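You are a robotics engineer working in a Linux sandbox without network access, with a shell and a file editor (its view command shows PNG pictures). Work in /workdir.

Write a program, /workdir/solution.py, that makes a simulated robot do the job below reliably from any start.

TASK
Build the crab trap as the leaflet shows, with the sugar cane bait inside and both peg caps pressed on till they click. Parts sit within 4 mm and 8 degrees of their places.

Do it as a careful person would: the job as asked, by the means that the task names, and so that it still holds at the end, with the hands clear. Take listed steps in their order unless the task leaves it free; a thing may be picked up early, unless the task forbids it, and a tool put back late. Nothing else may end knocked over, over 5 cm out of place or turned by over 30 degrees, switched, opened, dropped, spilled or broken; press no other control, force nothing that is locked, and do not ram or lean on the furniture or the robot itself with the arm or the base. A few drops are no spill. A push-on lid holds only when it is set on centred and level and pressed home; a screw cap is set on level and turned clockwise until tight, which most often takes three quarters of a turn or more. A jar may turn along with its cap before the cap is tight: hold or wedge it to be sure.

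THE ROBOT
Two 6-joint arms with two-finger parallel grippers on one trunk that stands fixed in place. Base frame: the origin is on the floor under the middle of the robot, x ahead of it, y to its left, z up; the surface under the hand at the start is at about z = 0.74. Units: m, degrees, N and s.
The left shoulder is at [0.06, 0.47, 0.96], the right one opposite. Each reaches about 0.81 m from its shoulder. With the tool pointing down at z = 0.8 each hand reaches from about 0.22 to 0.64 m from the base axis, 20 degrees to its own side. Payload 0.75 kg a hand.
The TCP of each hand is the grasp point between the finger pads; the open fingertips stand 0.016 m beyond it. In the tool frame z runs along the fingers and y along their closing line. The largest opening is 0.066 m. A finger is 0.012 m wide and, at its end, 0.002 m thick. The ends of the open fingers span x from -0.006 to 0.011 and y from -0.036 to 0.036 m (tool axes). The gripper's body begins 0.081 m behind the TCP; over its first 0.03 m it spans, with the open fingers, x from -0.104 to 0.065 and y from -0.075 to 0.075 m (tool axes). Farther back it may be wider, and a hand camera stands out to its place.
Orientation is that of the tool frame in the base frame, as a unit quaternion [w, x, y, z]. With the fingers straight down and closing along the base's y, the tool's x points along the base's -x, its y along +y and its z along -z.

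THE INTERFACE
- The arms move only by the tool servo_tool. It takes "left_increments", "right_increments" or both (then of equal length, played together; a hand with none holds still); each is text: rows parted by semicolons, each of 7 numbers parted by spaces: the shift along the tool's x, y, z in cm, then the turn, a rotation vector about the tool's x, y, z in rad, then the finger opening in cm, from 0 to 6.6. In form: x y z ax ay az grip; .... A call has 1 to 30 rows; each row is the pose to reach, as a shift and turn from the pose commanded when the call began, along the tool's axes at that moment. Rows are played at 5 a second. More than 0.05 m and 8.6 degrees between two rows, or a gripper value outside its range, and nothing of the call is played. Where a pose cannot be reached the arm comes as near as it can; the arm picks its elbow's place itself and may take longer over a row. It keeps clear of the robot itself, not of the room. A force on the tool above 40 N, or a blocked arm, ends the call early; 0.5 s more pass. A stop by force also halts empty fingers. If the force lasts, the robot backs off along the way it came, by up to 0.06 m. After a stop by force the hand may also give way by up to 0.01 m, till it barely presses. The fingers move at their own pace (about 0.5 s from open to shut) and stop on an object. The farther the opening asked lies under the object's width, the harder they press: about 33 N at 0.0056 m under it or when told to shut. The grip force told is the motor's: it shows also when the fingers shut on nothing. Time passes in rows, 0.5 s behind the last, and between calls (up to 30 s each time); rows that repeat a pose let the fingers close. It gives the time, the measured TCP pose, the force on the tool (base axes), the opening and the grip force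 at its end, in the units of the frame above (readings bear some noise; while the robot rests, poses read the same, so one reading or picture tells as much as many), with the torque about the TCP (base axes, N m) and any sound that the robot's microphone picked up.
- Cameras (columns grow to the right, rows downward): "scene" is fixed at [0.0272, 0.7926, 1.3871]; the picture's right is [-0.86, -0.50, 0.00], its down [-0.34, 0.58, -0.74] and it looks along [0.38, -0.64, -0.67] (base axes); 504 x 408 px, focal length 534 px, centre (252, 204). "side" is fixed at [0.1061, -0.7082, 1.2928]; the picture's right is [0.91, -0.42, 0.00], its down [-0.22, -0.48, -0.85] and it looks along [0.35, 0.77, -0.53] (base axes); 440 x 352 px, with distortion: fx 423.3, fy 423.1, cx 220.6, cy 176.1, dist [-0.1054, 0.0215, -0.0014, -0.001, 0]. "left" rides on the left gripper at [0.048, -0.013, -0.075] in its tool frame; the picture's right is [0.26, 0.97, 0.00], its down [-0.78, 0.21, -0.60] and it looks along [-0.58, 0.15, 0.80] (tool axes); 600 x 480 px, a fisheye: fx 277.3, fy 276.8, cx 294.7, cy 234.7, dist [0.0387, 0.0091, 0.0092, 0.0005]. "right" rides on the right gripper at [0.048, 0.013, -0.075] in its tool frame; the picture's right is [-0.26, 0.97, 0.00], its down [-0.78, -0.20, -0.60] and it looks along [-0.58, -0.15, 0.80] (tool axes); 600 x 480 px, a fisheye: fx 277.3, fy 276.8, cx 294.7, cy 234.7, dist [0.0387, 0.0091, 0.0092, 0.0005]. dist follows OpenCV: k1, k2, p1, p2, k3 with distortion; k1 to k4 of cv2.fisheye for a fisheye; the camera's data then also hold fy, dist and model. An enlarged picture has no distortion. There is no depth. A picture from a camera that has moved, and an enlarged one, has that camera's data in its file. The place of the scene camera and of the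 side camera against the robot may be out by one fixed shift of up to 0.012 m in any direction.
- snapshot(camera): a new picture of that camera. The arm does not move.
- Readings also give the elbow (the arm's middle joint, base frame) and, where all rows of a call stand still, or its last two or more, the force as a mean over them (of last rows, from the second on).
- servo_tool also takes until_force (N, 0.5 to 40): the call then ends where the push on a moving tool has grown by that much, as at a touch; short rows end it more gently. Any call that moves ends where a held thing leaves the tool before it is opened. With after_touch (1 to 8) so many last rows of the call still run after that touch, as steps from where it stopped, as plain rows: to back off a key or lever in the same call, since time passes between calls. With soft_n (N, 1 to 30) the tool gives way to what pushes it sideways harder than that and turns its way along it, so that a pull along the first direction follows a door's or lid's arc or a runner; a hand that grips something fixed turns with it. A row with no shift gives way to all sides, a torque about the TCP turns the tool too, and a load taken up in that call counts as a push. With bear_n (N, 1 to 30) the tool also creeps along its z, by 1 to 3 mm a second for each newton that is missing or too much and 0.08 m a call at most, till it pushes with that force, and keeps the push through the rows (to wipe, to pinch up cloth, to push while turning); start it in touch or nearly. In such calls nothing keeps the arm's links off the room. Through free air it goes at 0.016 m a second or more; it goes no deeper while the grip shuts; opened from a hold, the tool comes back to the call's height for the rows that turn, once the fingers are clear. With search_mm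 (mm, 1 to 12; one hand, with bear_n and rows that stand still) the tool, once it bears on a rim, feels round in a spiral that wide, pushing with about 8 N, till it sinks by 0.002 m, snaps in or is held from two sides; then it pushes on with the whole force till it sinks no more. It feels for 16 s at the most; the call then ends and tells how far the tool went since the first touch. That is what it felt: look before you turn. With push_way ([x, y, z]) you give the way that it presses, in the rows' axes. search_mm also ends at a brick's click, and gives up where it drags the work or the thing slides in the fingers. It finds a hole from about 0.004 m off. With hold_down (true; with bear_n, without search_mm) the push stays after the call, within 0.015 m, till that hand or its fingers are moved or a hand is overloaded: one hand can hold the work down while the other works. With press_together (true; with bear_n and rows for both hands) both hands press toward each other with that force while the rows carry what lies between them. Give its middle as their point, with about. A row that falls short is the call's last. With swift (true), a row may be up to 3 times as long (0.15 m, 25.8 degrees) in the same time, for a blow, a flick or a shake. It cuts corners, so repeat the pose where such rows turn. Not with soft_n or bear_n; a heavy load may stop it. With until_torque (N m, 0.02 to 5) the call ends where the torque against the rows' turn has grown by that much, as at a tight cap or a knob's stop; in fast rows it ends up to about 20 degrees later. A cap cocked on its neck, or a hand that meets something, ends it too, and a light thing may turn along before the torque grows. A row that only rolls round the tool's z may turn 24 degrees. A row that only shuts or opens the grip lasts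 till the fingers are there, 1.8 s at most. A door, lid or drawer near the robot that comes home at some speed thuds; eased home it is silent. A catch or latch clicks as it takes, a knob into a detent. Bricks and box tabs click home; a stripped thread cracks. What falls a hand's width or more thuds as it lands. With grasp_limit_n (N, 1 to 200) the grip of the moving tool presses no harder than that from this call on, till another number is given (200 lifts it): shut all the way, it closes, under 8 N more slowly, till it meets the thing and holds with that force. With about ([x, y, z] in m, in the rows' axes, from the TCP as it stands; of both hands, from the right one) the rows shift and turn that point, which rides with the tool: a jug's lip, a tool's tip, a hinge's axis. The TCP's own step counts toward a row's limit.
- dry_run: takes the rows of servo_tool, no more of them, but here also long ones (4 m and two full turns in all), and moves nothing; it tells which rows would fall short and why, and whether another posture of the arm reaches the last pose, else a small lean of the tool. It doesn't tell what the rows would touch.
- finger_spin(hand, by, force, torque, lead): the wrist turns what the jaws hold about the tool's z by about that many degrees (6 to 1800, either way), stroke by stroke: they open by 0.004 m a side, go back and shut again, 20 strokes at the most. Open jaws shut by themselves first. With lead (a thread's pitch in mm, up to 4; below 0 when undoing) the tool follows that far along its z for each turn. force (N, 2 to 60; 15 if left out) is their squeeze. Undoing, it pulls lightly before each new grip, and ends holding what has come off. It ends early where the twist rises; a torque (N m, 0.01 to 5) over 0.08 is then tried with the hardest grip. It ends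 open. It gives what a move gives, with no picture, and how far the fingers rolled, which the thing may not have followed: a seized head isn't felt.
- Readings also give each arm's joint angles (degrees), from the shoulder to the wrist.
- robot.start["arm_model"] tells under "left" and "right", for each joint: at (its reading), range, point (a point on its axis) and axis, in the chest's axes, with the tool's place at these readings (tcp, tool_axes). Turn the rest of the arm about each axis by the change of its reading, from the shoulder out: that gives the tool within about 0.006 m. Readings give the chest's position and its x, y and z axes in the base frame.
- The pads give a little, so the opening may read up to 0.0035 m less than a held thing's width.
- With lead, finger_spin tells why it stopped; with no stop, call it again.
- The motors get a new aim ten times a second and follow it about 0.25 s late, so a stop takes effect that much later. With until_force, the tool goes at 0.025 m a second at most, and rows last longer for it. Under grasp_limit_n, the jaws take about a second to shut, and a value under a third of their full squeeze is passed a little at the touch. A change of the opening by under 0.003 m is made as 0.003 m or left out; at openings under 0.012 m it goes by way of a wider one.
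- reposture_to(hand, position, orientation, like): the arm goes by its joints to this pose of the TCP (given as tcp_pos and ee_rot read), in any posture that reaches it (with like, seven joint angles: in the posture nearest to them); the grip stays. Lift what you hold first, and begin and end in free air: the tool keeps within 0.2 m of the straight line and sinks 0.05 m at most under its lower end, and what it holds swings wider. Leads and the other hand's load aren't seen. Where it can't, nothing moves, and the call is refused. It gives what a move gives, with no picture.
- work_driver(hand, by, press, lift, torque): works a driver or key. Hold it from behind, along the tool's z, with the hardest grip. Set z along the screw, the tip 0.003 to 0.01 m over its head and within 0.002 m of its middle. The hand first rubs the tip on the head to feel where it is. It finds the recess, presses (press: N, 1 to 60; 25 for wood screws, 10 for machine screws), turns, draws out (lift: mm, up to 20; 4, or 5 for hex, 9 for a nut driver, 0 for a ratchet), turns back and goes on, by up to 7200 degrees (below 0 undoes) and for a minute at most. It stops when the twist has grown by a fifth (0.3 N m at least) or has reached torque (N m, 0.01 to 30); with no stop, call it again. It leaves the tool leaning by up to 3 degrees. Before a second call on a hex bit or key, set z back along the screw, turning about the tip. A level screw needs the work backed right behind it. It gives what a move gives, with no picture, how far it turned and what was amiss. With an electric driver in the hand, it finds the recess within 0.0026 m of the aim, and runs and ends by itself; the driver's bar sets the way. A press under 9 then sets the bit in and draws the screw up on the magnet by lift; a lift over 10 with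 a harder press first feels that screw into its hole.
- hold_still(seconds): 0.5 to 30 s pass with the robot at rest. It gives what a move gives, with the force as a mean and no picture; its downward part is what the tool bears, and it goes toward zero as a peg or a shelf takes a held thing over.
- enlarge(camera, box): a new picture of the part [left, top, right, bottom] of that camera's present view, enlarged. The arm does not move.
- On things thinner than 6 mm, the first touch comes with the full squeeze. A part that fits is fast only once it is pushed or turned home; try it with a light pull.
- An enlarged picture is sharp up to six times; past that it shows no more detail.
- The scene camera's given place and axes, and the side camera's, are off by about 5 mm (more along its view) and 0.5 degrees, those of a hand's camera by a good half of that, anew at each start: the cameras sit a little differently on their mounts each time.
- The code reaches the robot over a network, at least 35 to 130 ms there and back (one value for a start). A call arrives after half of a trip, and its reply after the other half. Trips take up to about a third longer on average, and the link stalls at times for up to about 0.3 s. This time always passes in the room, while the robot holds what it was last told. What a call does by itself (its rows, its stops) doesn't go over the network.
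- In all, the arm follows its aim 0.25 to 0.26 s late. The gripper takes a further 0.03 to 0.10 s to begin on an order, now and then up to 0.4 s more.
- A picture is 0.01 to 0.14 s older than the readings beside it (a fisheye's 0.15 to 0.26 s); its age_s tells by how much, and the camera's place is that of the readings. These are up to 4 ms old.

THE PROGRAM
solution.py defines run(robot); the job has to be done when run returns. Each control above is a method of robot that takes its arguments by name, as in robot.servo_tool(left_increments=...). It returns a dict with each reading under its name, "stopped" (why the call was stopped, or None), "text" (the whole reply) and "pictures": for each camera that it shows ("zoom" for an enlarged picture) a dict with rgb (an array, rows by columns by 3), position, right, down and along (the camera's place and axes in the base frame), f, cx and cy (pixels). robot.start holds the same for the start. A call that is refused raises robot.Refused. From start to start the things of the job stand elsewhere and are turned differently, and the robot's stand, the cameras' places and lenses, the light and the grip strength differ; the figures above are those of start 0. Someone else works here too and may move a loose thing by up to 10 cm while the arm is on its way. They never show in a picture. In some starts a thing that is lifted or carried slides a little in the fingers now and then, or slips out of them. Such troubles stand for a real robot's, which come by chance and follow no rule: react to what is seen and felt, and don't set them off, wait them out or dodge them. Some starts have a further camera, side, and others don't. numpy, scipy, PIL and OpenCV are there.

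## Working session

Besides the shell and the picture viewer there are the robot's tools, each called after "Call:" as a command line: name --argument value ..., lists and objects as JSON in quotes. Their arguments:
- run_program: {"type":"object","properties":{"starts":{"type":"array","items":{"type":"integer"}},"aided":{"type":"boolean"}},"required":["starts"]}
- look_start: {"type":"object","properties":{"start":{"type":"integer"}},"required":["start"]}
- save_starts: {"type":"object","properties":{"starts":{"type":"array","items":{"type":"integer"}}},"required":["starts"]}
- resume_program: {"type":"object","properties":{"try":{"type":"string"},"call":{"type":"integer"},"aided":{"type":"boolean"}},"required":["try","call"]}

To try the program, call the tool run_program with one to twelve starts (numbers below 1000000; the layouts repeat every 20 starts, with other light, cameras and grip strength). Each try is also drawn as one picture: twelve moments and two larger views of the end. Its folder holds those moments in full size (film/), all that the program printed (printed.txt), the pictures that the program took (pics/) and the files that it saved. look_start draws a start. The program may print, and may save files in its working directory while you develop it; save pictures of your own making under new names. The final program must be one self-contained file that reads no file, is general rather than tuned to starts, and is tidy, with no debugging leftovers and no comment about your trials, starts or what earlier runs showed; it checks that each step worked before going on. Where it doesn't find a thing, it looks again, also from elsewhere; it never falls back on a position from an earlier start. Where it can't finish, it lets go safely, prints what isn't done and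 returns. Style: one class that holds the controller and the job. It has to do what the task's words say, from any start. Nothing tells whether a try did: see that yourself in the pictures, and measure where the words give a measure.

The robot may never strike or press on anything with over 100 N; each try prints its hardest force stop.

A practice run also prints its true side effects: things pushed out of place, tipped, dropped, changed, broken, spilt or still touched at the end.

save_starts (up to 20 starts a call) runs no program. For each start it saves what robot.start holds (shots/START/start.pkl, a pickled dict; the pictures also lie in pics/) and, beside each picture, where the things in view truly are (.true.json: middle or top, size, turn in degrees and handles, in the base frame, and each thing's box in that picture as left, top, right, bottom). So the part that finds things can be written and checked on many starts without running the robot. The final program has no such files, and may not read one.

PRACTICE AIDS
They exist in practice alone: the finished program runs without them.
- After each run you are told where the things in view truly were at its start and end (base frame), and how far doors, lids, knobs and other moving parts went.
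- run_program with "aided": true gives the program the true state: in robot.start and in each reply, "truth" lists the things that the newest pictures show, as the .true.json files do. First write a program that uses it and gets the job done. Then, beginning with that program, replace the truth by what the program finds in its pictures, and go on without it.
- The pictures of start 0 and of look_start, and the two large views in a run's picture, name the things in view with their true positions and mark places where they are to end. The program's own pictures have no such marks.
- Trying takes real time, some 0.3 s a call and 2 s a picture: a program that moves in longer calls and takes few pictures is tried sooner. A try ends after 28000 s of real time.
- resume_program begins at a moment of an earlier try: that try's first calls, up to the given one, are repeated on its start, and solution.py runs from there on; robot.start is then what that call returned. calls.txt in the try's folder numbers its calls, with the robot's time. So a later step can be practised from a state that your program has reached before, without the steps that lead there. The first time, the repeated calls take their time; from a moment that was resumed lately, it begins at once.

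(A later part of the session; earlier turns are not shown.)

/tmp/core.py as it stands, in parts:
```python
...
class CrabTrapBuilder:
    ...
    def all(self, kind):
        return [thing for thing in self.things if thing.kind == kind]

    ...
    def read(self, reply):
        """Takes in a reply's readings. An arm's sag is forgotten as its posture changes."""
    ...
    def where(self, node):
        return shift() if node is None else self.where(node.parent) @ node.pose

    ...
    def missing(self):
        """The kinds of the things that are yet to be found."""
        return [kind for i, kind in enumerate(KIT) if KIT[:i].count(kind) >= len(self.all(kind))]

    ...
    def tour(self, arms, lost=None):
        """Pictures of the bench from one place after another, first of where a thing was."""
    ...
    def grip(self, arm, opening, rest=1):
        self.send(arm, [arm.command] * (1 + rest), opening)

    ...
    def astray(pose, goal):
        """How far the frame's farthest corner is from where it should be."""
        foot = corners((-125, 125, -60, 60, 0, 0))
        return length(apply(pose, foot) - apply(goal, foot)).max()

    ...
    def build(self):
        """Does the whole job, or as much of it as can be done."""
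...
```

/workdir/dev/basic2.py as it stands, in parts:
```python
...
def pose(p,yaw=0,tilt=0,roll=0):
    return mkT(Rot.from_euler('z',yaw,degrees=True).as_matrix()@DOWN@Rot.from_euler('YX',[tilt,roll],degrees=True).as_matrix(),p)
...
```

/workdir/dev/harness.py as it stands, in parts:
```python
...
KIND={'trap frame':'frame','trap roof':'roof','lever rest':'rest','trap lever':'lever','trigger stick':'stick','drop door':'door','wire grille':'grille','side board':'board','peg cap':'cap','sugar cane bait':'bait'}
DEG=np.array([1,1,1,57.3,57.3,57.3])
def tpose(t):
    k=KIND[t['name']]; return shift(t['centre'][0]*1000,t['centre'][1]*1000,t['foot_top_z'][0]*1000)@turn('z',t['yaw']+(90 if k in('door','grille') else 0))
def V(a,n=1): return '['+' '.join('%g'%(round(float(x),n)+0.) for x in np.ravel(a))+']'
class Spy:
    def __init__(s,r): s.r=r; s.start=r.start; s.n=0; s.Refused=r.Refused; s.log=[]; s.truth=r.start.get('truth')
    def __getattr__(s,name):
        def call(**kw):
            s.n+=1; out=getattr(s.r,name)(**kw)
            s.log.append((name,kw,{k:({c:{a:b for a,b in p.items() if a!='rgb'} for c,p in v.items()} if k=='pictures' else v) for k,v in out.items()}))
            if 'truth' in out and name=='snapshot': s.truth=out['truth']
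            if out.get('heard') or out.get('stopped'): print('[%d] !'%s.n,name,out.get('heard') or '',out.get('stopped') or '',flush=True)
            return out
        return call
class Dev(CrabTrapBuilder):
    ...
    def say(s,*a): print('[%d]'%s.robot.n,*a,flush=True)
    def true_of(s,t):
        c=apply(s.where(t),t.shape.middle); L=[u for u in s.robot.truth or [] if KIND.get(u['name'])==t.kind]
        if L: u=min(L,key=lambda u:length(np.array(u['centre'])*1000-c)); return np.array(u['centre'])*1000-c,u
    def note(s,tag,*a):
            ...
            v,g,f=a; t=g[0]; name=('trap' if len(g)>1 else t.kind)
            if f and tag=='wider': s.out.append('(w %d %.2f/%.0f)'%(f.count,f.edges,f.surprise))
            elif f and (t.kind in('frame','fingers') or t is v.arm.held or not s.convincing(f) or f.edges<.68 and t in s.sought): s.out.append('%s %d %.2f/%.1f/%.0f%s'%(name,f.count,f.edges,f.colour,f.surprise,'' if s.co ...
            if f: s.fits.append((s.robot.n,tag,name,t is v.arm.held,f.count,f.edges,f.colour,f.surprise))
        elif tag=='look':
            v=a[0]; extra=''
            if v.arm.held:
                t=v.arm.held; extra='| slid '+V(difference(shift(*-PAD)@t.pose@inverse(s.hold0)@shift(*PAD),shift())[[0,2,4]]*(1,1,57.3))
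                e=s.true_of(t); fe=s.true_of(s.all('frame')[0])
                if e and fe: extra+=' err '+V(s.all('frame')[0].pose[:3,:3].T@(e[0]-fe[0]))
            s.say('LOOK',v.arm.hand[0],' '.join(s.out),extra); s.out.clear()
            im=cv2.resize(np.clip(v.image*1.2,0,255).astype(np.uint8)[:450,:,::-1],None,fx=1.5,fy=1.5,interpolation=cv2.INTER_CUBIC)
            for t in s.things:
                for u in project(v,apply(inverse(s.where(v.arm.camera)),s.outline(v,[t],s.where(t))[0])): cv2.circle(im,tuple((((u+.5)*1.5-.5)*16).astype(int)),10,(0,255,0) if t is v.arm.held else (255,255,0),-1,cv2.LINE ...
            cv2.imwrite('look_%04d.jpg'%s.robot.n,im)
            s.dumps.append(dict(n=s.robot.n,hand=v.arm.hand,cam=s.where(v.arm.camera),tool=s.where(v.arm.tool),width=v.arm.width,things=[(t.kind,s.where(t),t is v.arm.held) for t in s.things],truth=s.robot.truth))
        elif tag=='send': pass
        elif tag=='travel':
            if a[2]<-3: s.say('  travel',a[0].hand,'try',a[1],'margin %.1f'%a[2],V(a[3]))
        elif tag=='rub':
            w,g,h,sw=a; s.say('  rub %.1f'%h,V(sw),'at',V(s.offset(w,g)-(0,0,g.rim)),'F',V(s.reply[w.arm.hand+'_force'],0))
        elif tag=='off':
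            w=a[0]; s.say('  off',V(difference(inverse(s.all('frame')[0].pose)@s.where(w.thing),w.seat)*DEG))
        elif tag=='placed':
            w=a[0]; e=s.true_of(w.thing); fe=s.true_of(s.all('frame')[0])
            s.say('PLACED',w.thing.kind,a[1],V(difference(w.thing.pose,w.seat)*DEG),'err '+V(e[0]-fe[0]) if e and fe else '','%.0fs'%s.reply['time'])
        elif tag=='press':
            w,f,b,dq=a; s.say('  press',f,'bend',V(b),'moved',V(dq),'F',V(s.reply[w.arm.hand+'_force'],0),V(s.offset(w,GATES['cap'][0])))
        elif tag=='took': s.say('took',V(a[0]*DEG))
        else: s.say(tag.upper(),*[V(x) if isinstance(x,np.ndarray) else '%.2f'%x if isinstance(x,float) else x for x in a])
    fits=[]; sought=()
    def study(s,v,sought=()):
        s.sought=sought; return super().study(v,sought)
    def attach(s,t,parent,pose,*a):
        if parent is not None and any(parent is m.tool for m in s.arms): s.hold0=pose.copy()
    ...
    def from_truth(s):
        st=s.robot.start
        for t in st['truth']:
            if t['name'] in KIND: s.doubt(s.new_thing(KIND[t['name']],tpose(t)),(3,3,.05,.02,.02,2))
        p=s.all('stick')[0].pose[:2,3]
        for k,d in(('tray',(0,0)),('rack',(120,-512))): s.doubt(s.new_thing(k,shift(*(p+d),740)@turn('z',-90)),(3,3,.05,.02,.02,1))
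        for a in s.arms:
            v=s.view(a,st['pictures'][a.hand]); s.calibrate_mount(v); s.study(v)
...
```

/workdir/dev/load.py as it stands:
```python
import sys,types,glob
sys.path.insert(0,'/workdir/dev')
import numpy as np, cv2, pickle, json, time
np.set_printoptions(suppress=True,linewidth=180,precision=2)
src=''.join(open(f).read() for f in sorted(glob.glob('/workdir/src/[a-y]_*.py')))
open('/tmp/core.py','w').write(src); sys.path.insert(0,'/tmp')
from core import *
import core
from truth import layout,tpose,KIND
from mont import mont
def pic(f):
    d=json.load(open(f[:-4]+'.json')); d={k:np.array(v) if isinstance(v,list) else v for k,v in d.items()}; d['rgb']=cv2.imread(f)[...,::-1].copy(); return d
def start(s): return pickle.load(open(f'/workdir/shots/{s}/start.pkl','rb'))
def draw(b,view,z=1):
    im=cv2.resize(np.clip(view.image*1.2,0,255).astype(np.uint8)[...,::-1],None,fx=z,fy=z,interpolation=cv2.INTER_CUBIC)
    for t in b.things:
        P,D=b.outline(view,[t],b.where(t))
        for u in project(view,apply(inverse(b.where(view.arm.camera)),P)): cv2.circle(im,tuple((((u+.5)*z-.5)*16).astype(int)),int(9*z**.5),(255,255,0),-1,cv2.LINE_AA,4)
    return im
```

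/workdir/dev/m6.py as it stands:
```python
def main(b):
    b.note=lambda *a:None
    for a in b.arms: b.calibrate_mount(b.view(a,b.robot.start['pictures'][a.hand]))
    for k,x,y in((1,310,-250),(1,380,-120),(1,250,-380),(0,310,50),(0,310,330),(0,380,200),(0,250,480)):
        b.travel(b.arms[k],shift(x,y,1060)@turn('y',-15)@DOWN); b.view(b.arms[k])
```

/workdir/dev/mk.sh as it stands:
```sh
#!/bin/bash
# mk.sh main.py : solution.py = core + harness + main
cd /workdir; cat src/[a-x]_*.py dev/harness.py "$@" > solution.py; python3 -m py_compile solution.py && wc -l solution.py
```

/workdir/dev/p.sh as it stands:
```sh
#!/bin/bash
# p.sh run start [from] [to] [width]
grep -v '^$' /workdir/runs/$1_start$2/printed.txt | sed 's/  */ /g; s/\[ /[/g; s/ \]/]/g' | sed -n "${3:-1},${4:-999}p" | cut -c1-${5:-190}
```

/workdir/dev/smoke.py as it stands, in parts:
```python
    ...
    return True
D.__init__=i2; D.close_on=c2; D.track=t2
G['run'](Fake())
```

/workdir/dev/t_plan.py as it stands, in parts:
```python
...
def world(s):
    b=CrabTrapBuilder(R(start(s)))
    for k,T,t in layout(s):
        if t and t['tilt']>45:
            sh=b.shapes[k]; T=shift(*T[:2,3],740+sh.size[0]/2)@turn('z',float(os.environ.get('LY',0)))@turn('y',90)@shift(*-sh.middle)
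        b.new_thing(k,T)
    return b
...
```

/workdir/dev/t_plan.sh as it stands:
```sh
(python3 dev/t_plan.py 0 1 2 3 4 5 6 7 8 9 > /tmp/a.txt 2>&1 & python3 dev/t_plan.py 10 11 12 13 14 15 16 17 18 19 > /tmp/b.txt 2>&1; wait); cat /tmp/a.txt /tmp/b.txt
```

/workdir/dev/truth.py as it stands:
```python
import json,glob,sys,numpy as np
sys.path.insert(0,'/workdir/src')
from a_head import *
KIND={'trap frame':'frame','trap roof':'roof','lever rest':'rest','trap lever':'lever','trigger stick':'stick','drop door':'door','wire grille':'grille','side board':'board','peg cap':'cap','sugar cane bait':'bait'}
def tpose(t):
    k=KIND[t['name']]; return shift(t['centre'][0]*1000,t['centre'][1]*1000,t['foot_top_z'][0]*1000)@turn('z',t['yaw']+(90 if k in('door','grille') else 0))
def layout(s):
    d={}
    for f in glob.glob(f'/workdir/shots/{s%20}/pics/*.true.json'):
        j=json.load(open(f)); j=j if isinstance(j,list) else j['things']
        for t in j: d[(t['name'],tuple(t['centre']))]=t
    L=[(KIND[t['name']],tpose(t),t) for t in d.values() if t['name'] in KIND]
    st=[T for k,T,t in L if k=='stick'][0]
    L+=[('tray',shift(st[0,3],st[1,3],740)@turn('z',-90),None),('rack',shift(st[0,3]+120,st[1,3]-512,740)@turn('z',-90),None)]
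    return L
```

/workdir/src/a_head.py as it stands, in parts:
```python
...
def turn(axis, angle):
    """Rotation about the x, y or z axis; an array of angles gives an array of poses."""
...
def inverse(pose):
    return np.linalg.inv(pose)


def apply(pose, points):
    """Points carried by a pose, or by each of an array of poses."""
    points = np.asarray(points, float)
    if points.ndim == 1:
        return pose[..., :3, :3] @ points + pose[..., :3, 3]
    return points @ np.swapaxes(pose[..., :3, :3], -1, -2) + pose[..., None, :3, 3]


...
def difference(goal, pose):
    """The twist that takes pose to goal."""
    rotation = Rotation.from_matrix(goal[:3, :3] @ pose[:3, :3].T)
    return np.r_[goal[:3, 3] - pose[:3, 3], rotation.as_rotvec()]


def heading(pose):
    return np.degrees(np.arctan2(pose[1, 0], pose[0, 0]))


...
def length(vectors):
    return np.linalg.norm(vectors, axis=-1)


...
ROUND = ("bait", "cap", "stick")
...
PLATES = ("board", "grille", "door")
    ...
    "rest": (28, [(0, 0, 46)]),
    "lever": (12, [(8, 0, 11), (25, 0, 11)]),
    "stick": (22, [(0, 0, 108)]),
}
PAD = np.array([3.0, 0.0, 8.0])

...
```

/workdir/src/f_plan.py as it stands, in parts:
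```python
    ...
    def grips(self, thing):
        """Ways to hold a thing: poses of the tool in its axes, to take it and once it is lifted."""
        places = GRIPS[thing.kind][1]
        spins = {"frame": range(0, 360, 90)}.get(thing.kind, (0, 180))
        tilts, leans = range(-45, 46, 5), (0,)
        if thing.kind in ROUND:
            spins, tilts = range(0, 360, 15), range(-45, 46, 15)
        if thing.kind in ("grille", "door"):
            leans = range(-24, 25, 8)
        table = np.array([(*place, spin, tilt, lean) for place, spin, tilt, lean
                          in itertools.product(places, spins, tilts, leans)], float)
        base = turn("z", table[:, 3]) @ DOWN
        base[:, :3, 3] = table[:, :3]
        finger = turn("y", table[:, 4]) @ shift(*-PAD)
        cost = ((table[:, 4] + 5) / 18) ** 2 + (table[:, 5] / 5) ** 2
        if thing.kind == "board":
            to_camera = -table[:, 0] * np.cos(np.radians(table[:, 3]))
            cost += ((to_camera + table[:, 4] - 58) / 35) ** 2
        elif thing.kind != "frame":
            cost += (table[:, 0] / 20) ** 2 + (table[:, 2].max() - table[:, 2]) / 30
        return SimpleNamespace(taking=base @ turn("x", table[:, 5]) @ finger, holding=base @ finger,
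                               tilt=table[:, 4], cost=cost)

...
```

```bash
cd /workdir; cat dev/mont.py; python3 - <<'E'
import sys; sys.path.insert(0,'dev')
from load import *
ims=[]
for s in (3,13,8):
    for k,T,t in layout(s):
        if t and (k in('lever','rest','cap')): print(s,k,np.array(t['centre'])*1000,t['yaw'],t['tilt'],t['foot_top_z'],t['size'] if 'size' in t else '')
    ims.append(cv2.resize(cv2.imread(f'shots/{s}/pics/000_scene.png')[100:408,150:504],None,fx=1.6,fy=1.6,interpolation=cv2.INTER_CUBIC))
for k,T,t in layout(1):
    if k=='bait': print(t)
for k,T,t in layout(8):
    if k=='cap': print(t)
cv2.imwrite('/tmp/m.png',np.hstack(ims))
E
```

```text
import sys,cv2,numpy as np
def mont(ims,out,cols=3,w=600,h=None,labels=None):
    o=[]
    for i,im in enumerate(ims):
        if isinstance(im,str): im=cv2.imread(im)
        hh=h or w
        s=min(w/im.shape[1],hh/im.shape[0]); im=cv2.resize(im,None,fx=s,fy=s,interpolation=cv2.INTER_AREA if s<1 else cv2.INTER_CUBIC) if abs(s-1)>1e-6 else im
        c=np.zeros((hh,w,3),np.uint8); c[:min(hh,im.shape[0]),:min(w,im.shape[1])]=im[:hh,:w]
        if labels: cv2.putText(c,str(labels[i]),(4,18),0,0.6,(0,0,0),3); cv2.putText(c,str(labels[i]),(4,18),0,0.6,(0,255,255),1)
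        o.append(c)
    while len(o)%cols: o.append(np.zeros_like(o[0]))
    cv2.imwrite(out,np.vstack([np.hstack(o[i:i+cols]) for i in range(0,len(o),cols)]))
if __name__=='__main__':
    import os
    mont(sys.argv[4:],sys.argv[1],int(sys.argv[2]),int(sys.argv[3]),labels=[os.path.basename(f)[:-4] for f in sys.argv[4:]])
3 rest [309. 278. 779.] 69.0 0 [0.748, 0.811] [0.018, 0.028, 0.063]
3 lever [220. 514. 746.] 86.0 0 [0.74, 0.752] [0.209, 0.023, 0.012]
3 cap [422. 540. 750.] -176.0 0 [0.74, 0.76] [0.021, 0.021, 0.02]
3 cap [233. 173. 750.] 64.0 0 [0.74, 0.76] [0.021, 0.021, 0.02]
13 rest [207. 240. 771.] 146.0 0 [0.74, 0.803] [0.018, 0.028, 0.063]
13 lever [336. 319. 764.] -90.0 0 [0.758, 0.77] [0.209, 0.023, 0.012]
13 cap [229. 126. 750.] 161.0 0 [0.74, 0.76] [0.021, 0.021, 0.02]
13 cap [224. 172. 750.] 98.0 0 [0.74, 0.76] [0.021, 0.021, 0.02]
8 rest [317. 285. 771.] -149.0 0 [0.74, 0.803] [0.018, 0.028, 0.063]
8 lever [436. 419. 764.] -90.0 0 [0.758, 0.77] [0.209, 0.023, 0.012]
8 cap [328. 392. 750.] -52.0 0 [0.74, 0.76] [0.021, 0.021, 0.02]
8 cap [434. 560. 750.] 8.0 87 [0.736, 0.764] [0.021, 0.021, 0.02]
{'name': 'sugar cane bait', 'centre': [0.284, 0.323, 0.752], 'size': [0.026, 0.026, 0.04], 'yaw': 96.0, 'tilt': 87, 'foot_top_z': [0.734, 0.77], 'box': [445, 81, 486, 125]}
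{'name': 'peg cap', 'centre': [0.328, 0.392, 0.75], 'size': [0.021, 0.021, 0.02], 'yaw': -52.0, 'tilt': 0, 'foot_top_z': [0.74, 0.76], 'box': [433, 88, 455, 109]}
{'name': 'peg cap', 'centre': [0.434, 0.56, 0.75], 'size': [0.021, 0.021, 0.02], 'yaw': 8.0, 'tilt': 87, 'foot_top_z': [0.736, 0.764], 'box': [492, 182, 509, 196]}
```

View /tmp/m.png

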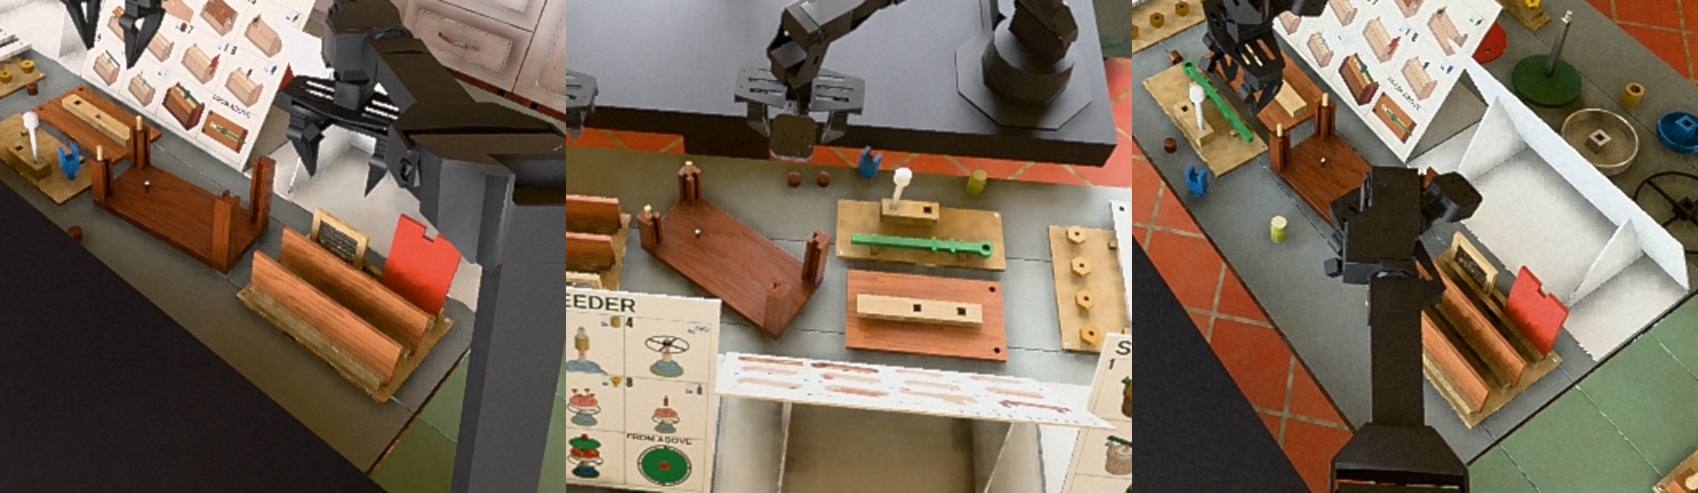

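```bash
cd /workdir; python3 - <<'E'
import re
p='src/f_plan.py'; s=open(p).read()
s=s.replace('''        if thing.kind in ("grille", "door"):
            leans = range(-24, 25, 8)
''','''        leans = LEANS.get(thing.kind, (0,))
''').replace("tilts, leans = range(-45, 46, 5), (0,)","tilts = range(-45, 46, 5)")
open(p,'w').write(s)
p='src/a_head.py'; s=open(p).read()
s=s.replace('''PAD = np.array''','''# Where there is no other way, the hand may lean over a pad to take a part.
LEANS = {**dict.fromkeys(("grille", "door"), range(-24, 25, 8)),
         **dict.fromkeys(("rest", "lever"), range(-12, 13, 4))}
PAD = np.array''').replace('[(8, 0, 11), (25, 0, 11)]','[(x, 0, z) for x in (8, 25) for z in (11, 12.5)]')
open(p,'w').write(s)
p='src/f_plan.py'; s=open(p).read()
p='dev/t_plan.py'; s=open(p).read()
s=s.replace("turn('z',float(os.environ.get('LY',0)))","turn('z',t['yaw']+float(os.environ.get('LY',0)))")
open(p,'w').write(s)

p='dev/harness.py'; s=open(p).read()
s=s.replace('''        elif tag=='send': pass
        elif tag=='travel':
            if a[2]<-3: s.say('  travel',a[0].hand,'try',a[1],'margin %.1f'%a[2],V(a[3]))
''','''        elif tag=='travel':
            if a[2]>4: s.say('  travel',a[0].hand,'try',a[1],'lack %.1f'%a[2],V(a[3]))
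        elif tag=='spot':
            v,t,fits=a; s.out.append('<%s %s>'%(t.kind,' '.join('%.2f/%d%s'%(f.merit,f.count,'L'*int(f.pose[2,2]<.5)) for f in fits[:2]))) if fits else None
        elif tag=='survey':
            s.note('look',a[0]); s.say('SURVEY missing',s.missing())
            if not s.missing(): s.report()
        elif tag=='dragged':
            arm,goal,hold,first=a; fr=s.all('frame')[0]; e=s.true_of(fr)
            s.say('  dragged',V(fr.pose[:2,3],0),'%.0f'%heading(fr.pose),'astray %.0f'%s.astray(fr.pose,goal),'twist %.1f'%heading(hold@inverse(first)),V(hold[:2,3]-first[:2,3]),'F',V(s.reply[arm.hand+'_force'],0))
        elif tag=='way':
            w=a[0]; s.say('WAY',w.thing.kind,w.arm.hand,'%.0f'%w.cost,'grip',V(w.grip[:3,3],0),V(w.grip[:3,2],2))
        elif tag=='trouble': s.say('TROUBLE',a[0])
''')
s=s.replace('''V(difference(inverse(s.all('frame')[0].pose)@s.where(w.thing),w.seat)*DEG))''','''V(difference(inverse(s.where(w.base))@s.where(w.thing),w.seat)*DEG))''')
s=s.replace('''    def study(s,v,sought=()):
        s.sought=sought; return super().study(v,sought)
''','''    def study(s,v,sought=(),afresh=()):
        s.sought=sought; return super().study(v,sought,afresh)
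    def report(s):
        out=[]
        for t in s.things:
            c=apply(s.where(t),t.shape.middle); L=[u for u in s.robot.seen.values() if KIND.get(u['name'])==t.kind]
            if L:
                u=min(L,key=lambda u:length(np.array(u['centre'])*1000-c)); e=np.array(u['centre'])*1000-c
                dy=0 if t.kind in ROUND else (heading(tpose(u))-heading(t.pose)+180)%360-180
                if t.kind in PLATES+('rest',): dy=(dy+90)%180-90
                if length(e)>9 or abs(dy)>6 or (u['tilt']>45)!=(t.pose[2,2]<.5): out.append('%s %s %.0f tilt %d/%.0f'%(t.kind,V(e,0),dy,u['tilt'],np.degrees(np.arccos(t.pose[2,2]))))
        s.say('FOUND',' | '.join(out) or 'all near truth')
''')
s=s.replace("s.truth=r.start.get('truth')","s.truth=r.start.get('truth'); s.seen={}; s.keep()")
s=s.replace("    def __getattr__(s,name):","    def keep(s):\n        for u in s.truth or []: s.seen[u['name'],tuple(np.round(u['centre'],2))]=u\n    def __getattr__(s,name):")
s=s.replace("s.truth=out['truth']","s.truth=out['truth']; s.keep()")
s=s.replace("fe=s.true_of(s.all('frame')[0])\n                if e","fe=s.true_of(s.all('frame')[0])\n                if e")
open(p,'w').write(s)
open('dev/m7.py','w').write('def main(b):\n    b.build()\n')
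E
bash dev/t_plan.sh; LY=180 python3 dev/t_plan.py 1 8
```

```text
0 7s baL1 DRAG(r5 402,-8,19>354,-8,3 L0.3) boR2B boR2B grR1 roL2 caL3 caL3 doR6 reL1 leL2 stL3
1 3s !!! there is no place for the frame within reach
2 10s baL2 ASIDE(cap l 393,132>360,182) DRAG(r16 561,34,-94>393,-14,-94 L0.4) boR1A boR1A DRAG(l13 393,-14,-94>453,22,-14 L0.9) grR6 roL2 caL3 caL3 doR10 reL2 leL4 stL3
3 10s baL1 DRAG(l12 377,99,-81>329,15,7 L0.5) boR2B boR2B grR1 roL2 caL3 caL3 DRAG(l6 329,15,7>341,63,-33 L1.1) doR5 reL2 leL3 stL2
4 8s baL1 DRAG(l16 432,103,-83>324,7,5 L0.5) boR2B boR2B grR1 roL2 caL3 caL4 doR7 reL3 leL2 stL2
5 7s baL1 DRAG(r7 411,-12,-28>339,-24,-68 L0.4) boR1A boR2A grR2 roL1 caL3 caL3 doR4 reL1 leL1 stL2
6 12s baL1 DRAG(l20 509,132,-95>341,48,-95 L0.9) boR1A boR3A DRAG(l19 341,48,-95>425,72,1 L0.7) grR7 roL2 caL3 caL3 DRAG(l10 425,72,1>389,132,-63 L0.9) doR5 reL1 leL2 stL2
7 7s baL1 DRAG(l8 423,-9,-80>339,-21,-64 L0.8) boR1A boR2A grR2 roL1 caL3 caL3 doR4 DRAG(r2 339,-21,-64>327,-33,-72 L0.4) reL7 leL1 stL2
8 7s baL1 DRAG(l26 510,146,-84>330,-10,92 L0.5) DRAG(r4 330,-10,92>330,-46,92 L0.4) boR1B boR2B grR6 roL2 caL6 !!! there is no place for the frame within reach
9 8s baL2 ASIDE(cap r 266,-2>260,-118) DRAG(l11 430,98,177>334,26,121 L0.4) boR2A boR3B grR1 roL2 caR3 caL5 doR6 reL2 leL2 stL3
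10 7s baL2 DRAG(r6 365,-82,-6>329,-70,-38 L0.3) boR1A boR2A grR1 roL2 caL4 caL4 doR4 reL4 leL3 stL3
11 8s baL2 DRAG(l13 315,61,80>339,-11,-8 L0.5) boR2A boR3B grR1 roL2 caL3 caL4 doR8 reL1 leL2 stL2
12 6s baL1 DRAG(l8 334,83,0>322,-1,-8 L1.0) boR2A boR3B grR1 roL2 caL3 caL4 doR5 reL1 leL3 stL2
13 8s baL2 DRAG(r9 382,40,58>322,-20,-6 L0.6) boR2A boR2B grR1 roL2 caL4 caL4 doR5 reL7 leL2 stL3
14 9s baL1 ASIDE(cap r 334,-87>275,-138) DRAG(l5 437,-6,-89>389,-18,-73 L0.6) boR1A boR2A grR4 roL1 caL3 caL5 doR4 reL1 leL2 stL3
15 12s baL3 DRAG(l16 511,92,163>391,20,-93 L0.5) boR1A DRAG(l32 391,20,-93>379,44,91 L0.6) boR6A grR25 roL2 caL3 caL6 DRAG(l16 379,44,91>475,140,-13 L0.6) DRAG(l8 475,140,-13>427,128,-69 L0.5) doR6 reL1 leL2 stL2
16 6s baR2 DRAG(r7 474,-82,9>402,-22,-7 L0.4) boR2B boR3B grR1 roL2 caL4 caL4 doR6 reL2 leL4 stL3
17 6s baL1 ASIDE(cap l 335,191>260,217) DRAG(l14 436,81,-93>352,21,3 L0.5) boR2B boR3B grR1 roL2 caL3 caL3 doR6 reL1 leL2 stL2
18 7s baL2 ASIDE(cap l 421,149>310,202) DRAG(r23 533,93,-97>329,-75,-89 L0.5) boR1A boR2A grR3 roL2 caL3 caL3 doR4 reL1 leL3 stL3
19 12s baL1 ASIDE(rest l 306,116>255,157) DRAG(r12 418,103,85>334,19,5 L0.5) boR2B boR3B grR1 roL2 caL3 caL4 DRAG(l3 334,19,5>334,43,-11 L1.3) doR6 reL3 leL2 stL2
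1 3s !!! there is no place for the frame within reach
8 7s baL1 DRAG(l26 510,146,-84>330,-10,92 L0.5) DRAG(r4 330,-10,92>330,-46,92 L0.4) boR1B boR2B grR6 roL2 caL6 !!! there is no place for the frame within reach
```

```bash
cd /workdir; python3 - <<'E'
p='dev/smoke.py'; s=open(p).read()
s=s.replace("D.__init__=i2;","""def s2(b):
    for v in b.tour(b.arms): pass
    b.from_truth(); b.note('survey',v)
D.survey=s2; D.review=lambda *a:False
D.__init__=i2;""")
open(p,'w').write(s)
E
dev/mk.sh dev/m7.py; python3 dev/smoke.py 2 2>&1 | grep -v '^$' | grep -v 'LOOK\|rub\| off ' | cut -c1-170 | head -70
```

```text
2097 solution.py
[31] SURVEY missing []
[31] FOUND all near truth
[31] WAY bait left 2 grip [0 -1 39] [0 -0.26 -0.97]
[36] took [0 0 0 0 0 0]
[56] PLACED bait [True, True] [0 0 0 0 0 0] err [-138.5 -31.8 -15] 0s
[56] ROUTE 16 [393 -14] -94.00
[56] ASIDE cap left [360 182] 2.91
[61] took [0 0 0 0 0 0]
[78]   dragged [537 46] -110 astray 0 twist 0.0 [0 0] F [0 0 1]
[80]   dragged [513 46] -126 astray 0 twist 0.0 [0 0] F [0 0 1]
[82]   dragged [489 34] -142 astray 0 twist 0.0 [0 0] F [0 0 1]
[84]   dragged [465 10] -134 astray 0 twist 0.0 [0 0] F [0 0 1]
[86]   dragged [441 -14] -126 astray 0 twist 0.0 [0 0] F [0 0 1]
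[88]   dragged [417 -38] -110 astray 0 twist 0.0 [0 0] F [0 0 1]
[90]   dragged [393 -26] -94 astray 0 twist 0.0 [0 0] F [0 0 1]
[92]   dragged [393 -14] -94 astray 0 twist 0.0 [0 0] F [0 0 1]
[96] WAY board right 1 grip [59 0 66] [0 0 -1]
[101] took [0 0 0 0 0 0]
[134] PLACED board [True, True] [0 0 0 0 0 0] err [-25.9 -272.3 -7.5] 0s
[134] WAY board right 1 grip [-59 0 66] [0 0 -1]
[140] took [0 0 0 0 0 0]
[174] PLACED board [True, True] [0 0 0 0 0 0] err [-120.1 -265.7 -7.5] 0s
[174] ROUTE 13 [453 22] -14.00
[182]   dragged [393 10] -94 astray 0 twist -0.0 [0 0] F [0 0 -1]
[184]   dragged [417 34] -78 astray 0 twist -0.0 [0 0] F [0 0 -1]
[186]   dragged [441 34] -62 astray 0 twist -0.0 [0 0] F [0 0 -1]
[188]   dragged [453 34] -46 astray 0 twist -0.0 [0 0] F [0 0 -1]
[190]   dragged [465 34] -30 astray 0 twist -0.0 [0 0] F [0 0 -1]
[192]   dragged [453 22] -14 astray 0 twist -0.0 [0 0] F [0 0 -1]
[196] WAY grille right 6 grip [-4 1 72] [0.17 -0.14 -0.98]
[202] took [0 0 0 0 0 0]
[235] PLACED grille [True, True] [0 0 0 0 0 0] err [160.1 -238.2 -7.5] 0s
[235] WAY roof left 2 grip [2 0 29] [0.17 0 -0.98]
[241] took [0 0 0 0 0 0]
[261] PLACED roof [True, True] [0 0 0 0 0 0] err [44 307.8 -91.2] 0s
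[261] WAY cap left 3 grip [-3 1 20] [0 0 -1]
[266] took [0 0 0 0 0 0]
[282] ! servo_tool snap 
[282]   press 6 bend [0.1 0.6 0.3 0.2 0 0] moved [0.1 0.6 0.3 0.2 0 0] F [0 0 -1] [-0.9 3.1 -8.9]
[283] ! servo_tool snap 
[288] PLACED cap [True, True] [0 0 0 0 0 0] err [-47.5 116.6 -100.8] 0s
[288] WAY cap left 3 grip [3 1 20] [0 0 -1]
[293] took [0 0 0 0 0 0]
[309] ! servo_tool snap 
[309]   press 6 bend [0 0.5 0.2 0 -0.2 0] moved [0 0.5 0.3 0 -0.2 0] F [0 0 -1] [-1.5 1.1 -7]
[310] ! servo_tool snap 
[315] PLACED cap [True, True] [0 0 0 0 0 0] err [-70.4 25 -100.8] 0s
[315] WAY door right 10 grip [-4 0 108] [0.71 0 -0.71]
[321] took [0 0 0 0 0 0]
[344] PLACED door [True, True] [0 0 0 0 0 0] err [-58.1 -299.8 -7] 0s
[344] WAY rest left 2 grip [-1 0 55] [-0.26 0 -0.97]
[350] took [0 0 0 0 0 0]
[370] PLACED rest [True, True] [0 0 0 0 0 0] err [-125 382 -89.7] 0s
[370] WAY lever left 4 grip [7 0 21] [0.5 0 -0.87]
[375] took [0 0 0 0 0 0]
[395] PLACED lever [True, True] [0 0 0 0 0 0] err [-100.1 260.5 -124.5] 0s
[395] WAY stick left 3 grip [0 1 117] [0 0.26 -0.97]
[400] took [0 0 0 0 0 0]
[432] PLACED stick [True, True] [0 0 0 0 0 0] err [-70.8 228 -47.5] 0s
The crab trap is built.
CPU 27
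```

Call:
run_program --starts '[0,2,3,13]' --aided true

```text
start 0: the program ran to its end; ended at 576 s after 394 calls; force stops 0; side effects: none; picture: runs/020_start0/film.png
truly, at the start (base frame, m): trap frame middle [0.402, -0.008, 0.806], turned 19.0 degrees; sugar cane bait middle [0.347, 0.141, 0.76], turned -105.0 degrees; side board middle [0.388, -0.235, 0.785], turned -90.0 degrees; side board middle [0.45, -0.235, 0.785], turned -90.0 degrees; wire grille middle [0.512, -0.177, 0.785], turned 0.0 degrees; trap roof middle [0.49, 0.323, 0.753], turned -90.0 degrees; drop door middle [0.512, -0.293, 0.818], turned 0.0 degrees; lever rest middle [0.258, 0.49, 0.771], turned 63.0 degrees; trap lever middle [0.386, 0.319, 0.764], turned -90.0 degrees; trigger stick middle [0.33, 0.277, 0.807], turned -90.0 degrees; peg cap middle [0.489, 0.124, 0.75], turned 21.0 degrees; peg cap middle [0.307, 0.467, 0.75], turned -88.0 degrees; crab trap leaflet middle [0.669, 0.257, 0.873], turned -90.0 degrees
truly, at the end (base frame, m): trap frame middle [0.362, -0.018, 0.806], turned 0.0 degrees; sugar cane bait middle [0.299, -0.019, 0.776], turned -55.0 degrees; side board middle [0.362, -0.065, 0.793], turned -180.0 degrees; side board middle [0.361, 0.029, 0.793], turned 0.0 degrees; wire grille middle [0.249, -0.019, 0.793], turned 0.0 degrees; trap roof middle [0.348, -0.021, 0.844], turned -1.0 degrees; drop door middle [0.474, -0.018, 0.826], turned 0.0 degrees; lever rest middle [0.362, -0.02, 0.868], turned 0.0 degrees; trap lever middle [0.392, -0.019, 0.888], turned 0.0 degrees; trigger stick middle [0.3, -0.02, 0.856], turned -156.0 degrees; peg cap middle [0.249, 0.028, 0.851], turned -7.0 degrees; peg cap middle [0.25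, -0.066, 0.851], turned -143.0 degrees; brass thumb nut middle [0.347, 0.55, 0.757], turned -90.0 degrees; brass thumb nut middle [0.4, 0.55, 0.757], turned -90.0 degrees; mainsail middle [0.566, -0.627, 0.851], turned 90.0 degrees; brass thumb nut middle [0.453, 0.55, 0.757], turned -90.0 degrees

start 2: the program ran to its end; ended at 1280 s after 1077 calls; force stops 0; side effects: none; picture: runs/020_start2/film.png
truly, at the start (base frame, m): trap frame middle [0.561, 0.034, 0.806], turned -94.0 degrees; sugar cane bait middle [0.427, 0.066, 0.76], turned 60.0 degrees; side board middle [0.488, -0.235, 0.785], turned -90.0 degrees; side board middle [0.55, -0.235, 0.785], turned -90.0 degrees; wire grille middle [0.612, -0.177, 0.785], turned 0.0 degrees; trap roof middle [0.592, 0.345, 0.753], turned -90.0 degrees; drop door middle [0.612, -0.293, 0.818], turned 0.0 degrees; lever rest middle [0.436, 0.416, 0.779], turned 83.0 degrees; trap lever middle [0.491, 0.287, 0.764], turned -94.0 degrees; trigger stick middle [0.43, 0.277, 0.807], turned -90.0 degrees; peg cap middle [0.375, 0.315, 0.75], turned -13.0 degrees; peg cap middle [0.393, 0.132, 0.75], turned 166.0 degrees; hummingbird feeder leaflet middle [0.771, -0.167, 0.873], turned 90.0 degrees
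truly, at the end (base frame, m): trap frame middle [0.37, -0.137, 0.806], turned -81.0 degrees; sugar cane bait middle [0.36, -0.076, 0.776], turned 139.0 degrees; side board middle [0.324, -0.145, 0.793], turned -81.0 degrees; side board middle [0.417, -0.129, 0.793], turned 99.0 degrees; wire grille middle [0.352, -0.026, 0.793], turned -81.0 degrees; trap roof middle [0.366, -0.124, 0.844], turned -81.0 degrees; drop door middle [0.388, -0.248, 0.826], turned -81.0 degrees; lever rest middle [0.368, -0.136, 0.868], turned 100.0 degrees; trap lever middle [0.373, -0.165, 0.888], turned -80.0 degrees; trigger stick middle [0.359, -0.075, 0.855], turned -159.0 degrees; peg cap middle [0.398, -0.019, 0.851], turned -21.0 degrees; peg cap middle [0.305, -0.034, 0.851], turned 138.0 degrees; brass thumb nut middle [0.447, 0.55, 0.757], turned -90.0 degrees; brass thumb nut middle [0.5, 0.55, 0.757], turned -90.0 degrees; cover batten middle [0.522, 0.622, 0.763], turned 0.0 degrees; brass thumb nut middle [0.553, 0.55, 0.757], turned -90.0 degrees

start 3: the program ran to its end; ended at 161 s after 60 calls; force stops 0; side effects: none; picture: runs/020_start3/film.png
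truly, at the start (base frame, m): trap frame middle [0.377, 0.099, 0.806], turned -81.0 degrees; sugar cane bait middle [0.275, 0.531, 0.76], turned 87.0 degrees; side board middle [0.338, -0.185, 0.785], turned -90.0 degrees; side board middle [0.4, -0.185, 0.785], turned -90.0 degrees; wire grille middle [0.462, -0.127, 0.785], turned 0.0 degrees; trap roof middle [0.44, 0.373, 0.753], turned -90.0 degrees; drop door middle [0.462, -0.243, 0.818], turned 0.0 degrees; lever rest middle [0.309, 0.278, 0.779], turned 69.0 degrees; trap lever middle [0.22, 0.514, 0.746], turned 86.0 degrees; trigger stick middle [0.28, 0.327, 0.807], turned -90.0 degrees; peg cap middle [0.422, 0.54, 0.75], turned -176.0 degrees; peg cap middle [0.233, 0.173, 0.75], turned 64.0 degrees; hummingbird feeder leaflet middle [0.621, -0.117, 0.873], turned 90.0 degrees; mainsail middle [0.516, -0.577, 0.851], turned 90.0 degrees
truly, at the end (base frame, m): trap frame middle [0.377, 0.099, 0.806], turned -81.0 degrees; sugar cane bait middle [0.275, 0.531, 0.76], turned 87.0 degrees; side board middle [0.338, -0.185, 0.785], turned -90.0 degrees; side board middle [0.4, -0.185, 0.785], turned -90.0 degrees; wire grille middle [0.462, -0.127, 0.785], turned 0.0 degrees; trap roof middle [0.44, 0.373, 0.753], turned -90.0 degrees; drop door middle [0.462, -0.243, 0.818], turned 0.0 degrees; lever rest middle [0.309, 0.278, 0.779], turned 69.0 degrees; trap lever middle [0.22, 0.514, 0.746], turned 86.0 degrees; trigger stick middle [0.28, 0.327, 0.807], turned -90.0 degrees; peg cap middle [0.422, 0.54, 0.75], turned -176.0 degrees; peg cap middle [0.233, 0.173, 0.75], turned 64.0 degrees; mainsail middle [0.516, -0.577, 0.851], turned 90.0 degrees; brass thumb nut middle [0.297, 0.6, 0.757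], turned -90.0 degrees; brass thumb nut middle [0.35, 0.6, 0.757], turned -90.0 degrees; brass thumb nut middle [0.403, 0.6, 0.757], turned -90.0 degrees

start 13: the program ran to its end; ended at 168 s after 60 calls; force stops 0; side effects: none; picture: runs/020_start13/film.png
truly, at the start (base frame, m): trap frame middle [0.382, 0.04, 0.806], turned 58.0 degrees; sugar cane bait middle [0.214, 0.408, 0.76], turned 57.0 degrees; side board middle [0.338, -0.235, 0.785], turned -90.0 degrees; side board middle [0.4, -0.235, 0.785], turned -90.0 degrees; wire grille middle [0.462, -0.177, 0.785], turned 0.0 degrees; trap roof middle [0.44, 0.323, 0.753], turned -90.0 degrees; drop door middle [0.462, -0.293, 0.818], turned 0.0 degrees; lever rest middle [0.207, 0.24, 0.771], turned 146.0 degrees; trap lever middle [0.336, 0.319, 0.764], turned -90.0 degrees; trigger stick middle [0.28, 0.277, 0.807], turned -90.0 degrees; peg cap middle [0.229, 0.126, 0.75], turned 161.0 degrees; peg cap middle [0.224, 0.172, 0.75], turned 98.0 degrees; hummingbird feeder leaflet middle [0.621, -0.167, 0.873], turned 90.0 degrees; crab trap leaflet middle [0.619, 0.257, 0.873], turned -90.0 degrees
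truly, at the end (base frame, m): trap frame middle [0.382, 0.04, 0.806], turned 58.0 degrees; sugar cane bait middle [0.214, 0.408, 0.76], turned 57.0 degrees; side board middle [0.338, -0.235, 0.785], turned -90.0 degrees; side board middle [0.4, -0.235, 0.785], turned -90.0 degrees; wire grille middle [0.462, -0.177, 0.785], turned 0.0 degrees; trap roof middle [0.44, 0.323, 0.753], turned -90.0 degrees; drop door middle [0.462, -0.293, 0.818], turned 0.0 degrees; lever rest middle [0.207, 0.24, 0.771], turned 146.0 degrees; trap lever middle [0.336, 0.319, 0.764], turned -90.0 degrees; trigger stick middle [0.28, 0.277, 0.807], turned -90.0 degrees; peg cap middle [0.229, 0.126, 0.75], turned 161.0 degrees; peg cap middle [0.224, 0.172, 0.75], turned 98.0 degrees; brass thumb nut middle [0.297, 0.55, 0.757], turned -90.0 degrees; brass thumb nut middle [0.35, 0.55, 0.757], turned -90.0 degrees; mainsail middle [0.517, -0.627, 0.851], turned 90.0 degrees; brass thumb nut middle [0.403, 0.55, 0.757], turned -90.0 degrees
```

```bash
cd /workdir; python3 dev/sum.py 020 0 | cut -c1-200; dev/p.sh 020 3 1 100 260 | tail -48
```

```text
== 020_start0
   [5] SURVEY missing ['rack', 'board', 'board', 'door', 'grille']
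   [7] REVIEW stick [0.5 1.4 0 0 0 0] 1.02
   [7] SURVEY missing ['door', 'grille']
   [10] SURVEY missing []
   [10] FOUND all near truth
10 bait l1 took [0.6 0.5 0.4 0.1 0.2 2.7] r7 ok
   [40] ROUTE 5 [348.8 -13.7] 2.48
   [48]   dragged [377 -14] 3 astray 5 twist -0.2 [-0.4 0.2] F [-1 -9 0]
   [50]   dragged [362 -21] 0 astray 19 twist 0.4 [-0.4 0.1] F [9 7 -4]
   [54] ROUTE 1 [361.6 -21.1] 0.39
54 board r2 r5 r6 ok
95 board r2 r6 r7 ok
137 grille r1
   [143]   travel right try 399 lack 30.7 [15.8 22.1]
   [143] TROUBLE the right arm has no free way
 r5 r7 slid[0.8 12.8 0] ok
177 roof l2 r6 ok
205 cap l3 r6 p6 snap p12 ok
236 cap l3 r7 snap p6 ok
266 door r6 r6 ok
298 rest l1 r7 ok
327 lever l2 r8 ok
355 stick l3 r5 r7 slid[-0.4 3.8 -0.2] ok
   The crab trap is built.
   CPU 84
[26] LOOK r frame 258 0.71/1.0/3 rack 447 0.62/0.8/3 (w 447 0.70/1) <board 0.99/89 0.99/89> <board 0.95/87 0.95/87> <grille 0.91/84 0.91/84> 
[26] LOOK r <door 1.02/86 1.02/86> 
[26] SURVEY missing ['lever']
[28] LOOK r frame 532 0.68/0.9/6 rack 155 0.58/1.0/6 (w 128 0.69/1) grille 35 0.64/0.5/0 (w 38 0.65/0) <frame 0.88/532 0.88/532> <roof 1.00/153 1.00/154> <board 0.91/68 0.91/68> <board 0.91/60 0.91/60> <stick 0.90/36 0.90/36> <rest 1.08/49 1.07/58> 
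[28] LOOK r 
[28] SURVEY missing ['lever']
[31] LOOK l frame 445 0.74/0.9/3 rack 44 0.64/1.0/4 (w 43 0.60/4) tray 270 0.66/1.0/6 (w 269 0.66/0) cap 19 0.55/0.8/0 (w 19 0.55/0) <frame 0.95/443 0.95/443> <roof 1.00/197 1.00/197> <stick 1.02/56 1.02/56> <rest 1.09/52 1.07/57> <bait 1.00/29 1.00/29> <cap 1
[31] LOOK l 
[31] SURVEY missing ['lever']
[33] LOOK l frame 353 0.72/0.8/0 grille 52 0.68/0.7/0 (w 52 0.68/0) <frame 0.90/354 0.90/352> <roof 1.05/224 1.05/224> <stick 1.02/38 1.02/38> <rest 1.09/45 1.09/45> <bait 1.00/24 0.98/25> <cap 1.08/14 1.08/14> <cap 1.05/16 1.05/16> 
[33] LOOK l 
[33] SURVEY missing ['lever']
[35] REVIEW grille [-1.4 0.4 0 0 0 0] 0.84
[35] LOOK l frame 369 0.68/0.9/1 tray 172 0.67/1.0/2 (w 173 0.68/5) grille 59 0.67/0.8/0 (w 61 0.70/0) <frame 0.85/369 0.85/369> <roof 0.88/136 0.81/163> <board 0.95/57 0.95/57> <board 0.91/56 0.91/56> <stick 1.01/41 1.00/41> <grille 0.84/60 0.84/60> <rest 1.0
[35] LOOK l 
[35] SURVEY missing ['lever']
[38] LOOK r frame 391 0.76/0.8/1 <frame 0.95/392 0.95/392> <board 1.01/76 1.01/76> <board 0.90/68 0.90/68> <door 0.97/59 0.97/59> <grille 0.85/78 0.85/78> <rest 1.05/36 1.05/38> 
[38] LOOK r 
[38] SURVEY missing ['lever']
[41] REVIEW bait [0.3 -0.1 0 0 0 3.1] 0.96
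[41] LOOK l frame 221 0.72/0.9/3 <frame 0.88/220 0.88/221> <roof 0.66/175 0.65/175> <stick 1.05/38 1.05/38> <bait 0.96/26 0.93/25> <cap 1.09/18 1.09/18> <cap 1.03/16 1.03/16> 
[41] LOOK l <lever 0.74/135 0.71/132> 
[41] SURVEY missing ['lever']
[43] LOOK l frame 329 0.75/0.8/1 <frame 0.91/329 0.91/330> <roof 0.98/177 0.98/179> <stick 1.00/45 1.00/45> <rest 1.08/45 1.05/47> <bait 1.04/23 1.04/23> <cap 1.00/19 1.00/19> 
[43] LOOK l <lever 0.70/99 0.67/100> 
[43] SURVEY missing ['lever']
[46] LOOK r frame 363 0.72/0.9/1 rack 216 0.67/1.0/1 (w 254 0.69/1) <frame 0.91/365 0.91/365> <roof 0.77/85 0.77/84> <board 1.00/63 0.99/64> <stick 0.86/24 0.86/24> <grille 0.87/81 0.86/81> <rest 1.11/46 1.11/48> <cap 1.06/19 1.06/19> 
[46] LOOK r 
[46] SURVEY missing ['lever']
[49] LOOK l frame 95 0.73/0.7/0 <roof 1.04/321 1.04/321> <cap 1.09/22 1.08/21> 
[49] LOOK l 
[49] SURVEY missing ['lever']
[51] REVIEW rest [-0.2 -0.1 0 0 0 -3.1] 0.99
[51] LOOK l frame 405 0.73/0.9/1 rack 62 0.56/1.0/4 (w 65 0.71/1) grille 56 0.65/0.7/2 (w 47 0.79/0) <frame 0.88/406 0.87/395> <roof 1.03/281 1.03/281> <stick 0.99/55 0.99/55> <grille 0.92/47 0.92/47> <rest 0.99/53 0.98/54> <bait 0.91/15 0.90/14> <cap 1.06/17 
[51] LOOK l 
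[51] SURVEY missing ['lever']
[54] LOOK r frame 254 0.72/1.0/3 rack 421 0.66/0.9/3 (w 419 0.76/1) <board 0.99/89 0.99/89> <board 0.93/87 0.93/87> <door 1.01/86 1.01/86> <grille 0.88/84 0.88/84> 
[54] LOOK r 
[54] SURVEY missing ['lever']
[56] REVIEW board [0.6 -2.8 0 0 0 0] 0.91
[56] LOOK r frame 532 0.69/0.9/2 rack 150 0.57/1.0/6 (w 128 0.67/1) board 60 0.68/1.0/1 (w 60 0.74/0) stick 32 0.66/1.0/0 (w 32 0.68/0) grille 38 0.62/0.5/0 (w 37 0.67/1) <frame 0.89/532 0.89/532> <roof 0.96/153 0.95/154> <board 0.91/68 0.91/68> <board 0.90/60
[56] LOOK r 
[56] SURVEY missing ['lever']
[59] LOOK l frame 447 0.74/0.9/3 rack 47 0.64/1.0/4 (w 51 0.67/3) tray 267 0.66/1.0/6 (w 267 0.64/0) cap 18 0.59/0.8/0 (w 18 0.59/0) <frame 0.95/444 0.95/444> <roof 1.02/197 1.02/197> <stick 1.01/56 1.01/56> <rest 1.09/52 1.07/57> <bait 1.01/29 1.01/29> <cap 1
[59] LOOK l 
[59] SURVEY missing ['lever']
Stopped, because not found: lever. Not fitted: bait, board, board, grille, roof, cap, cap, door, rest, lever, stick.
CPU 52
```

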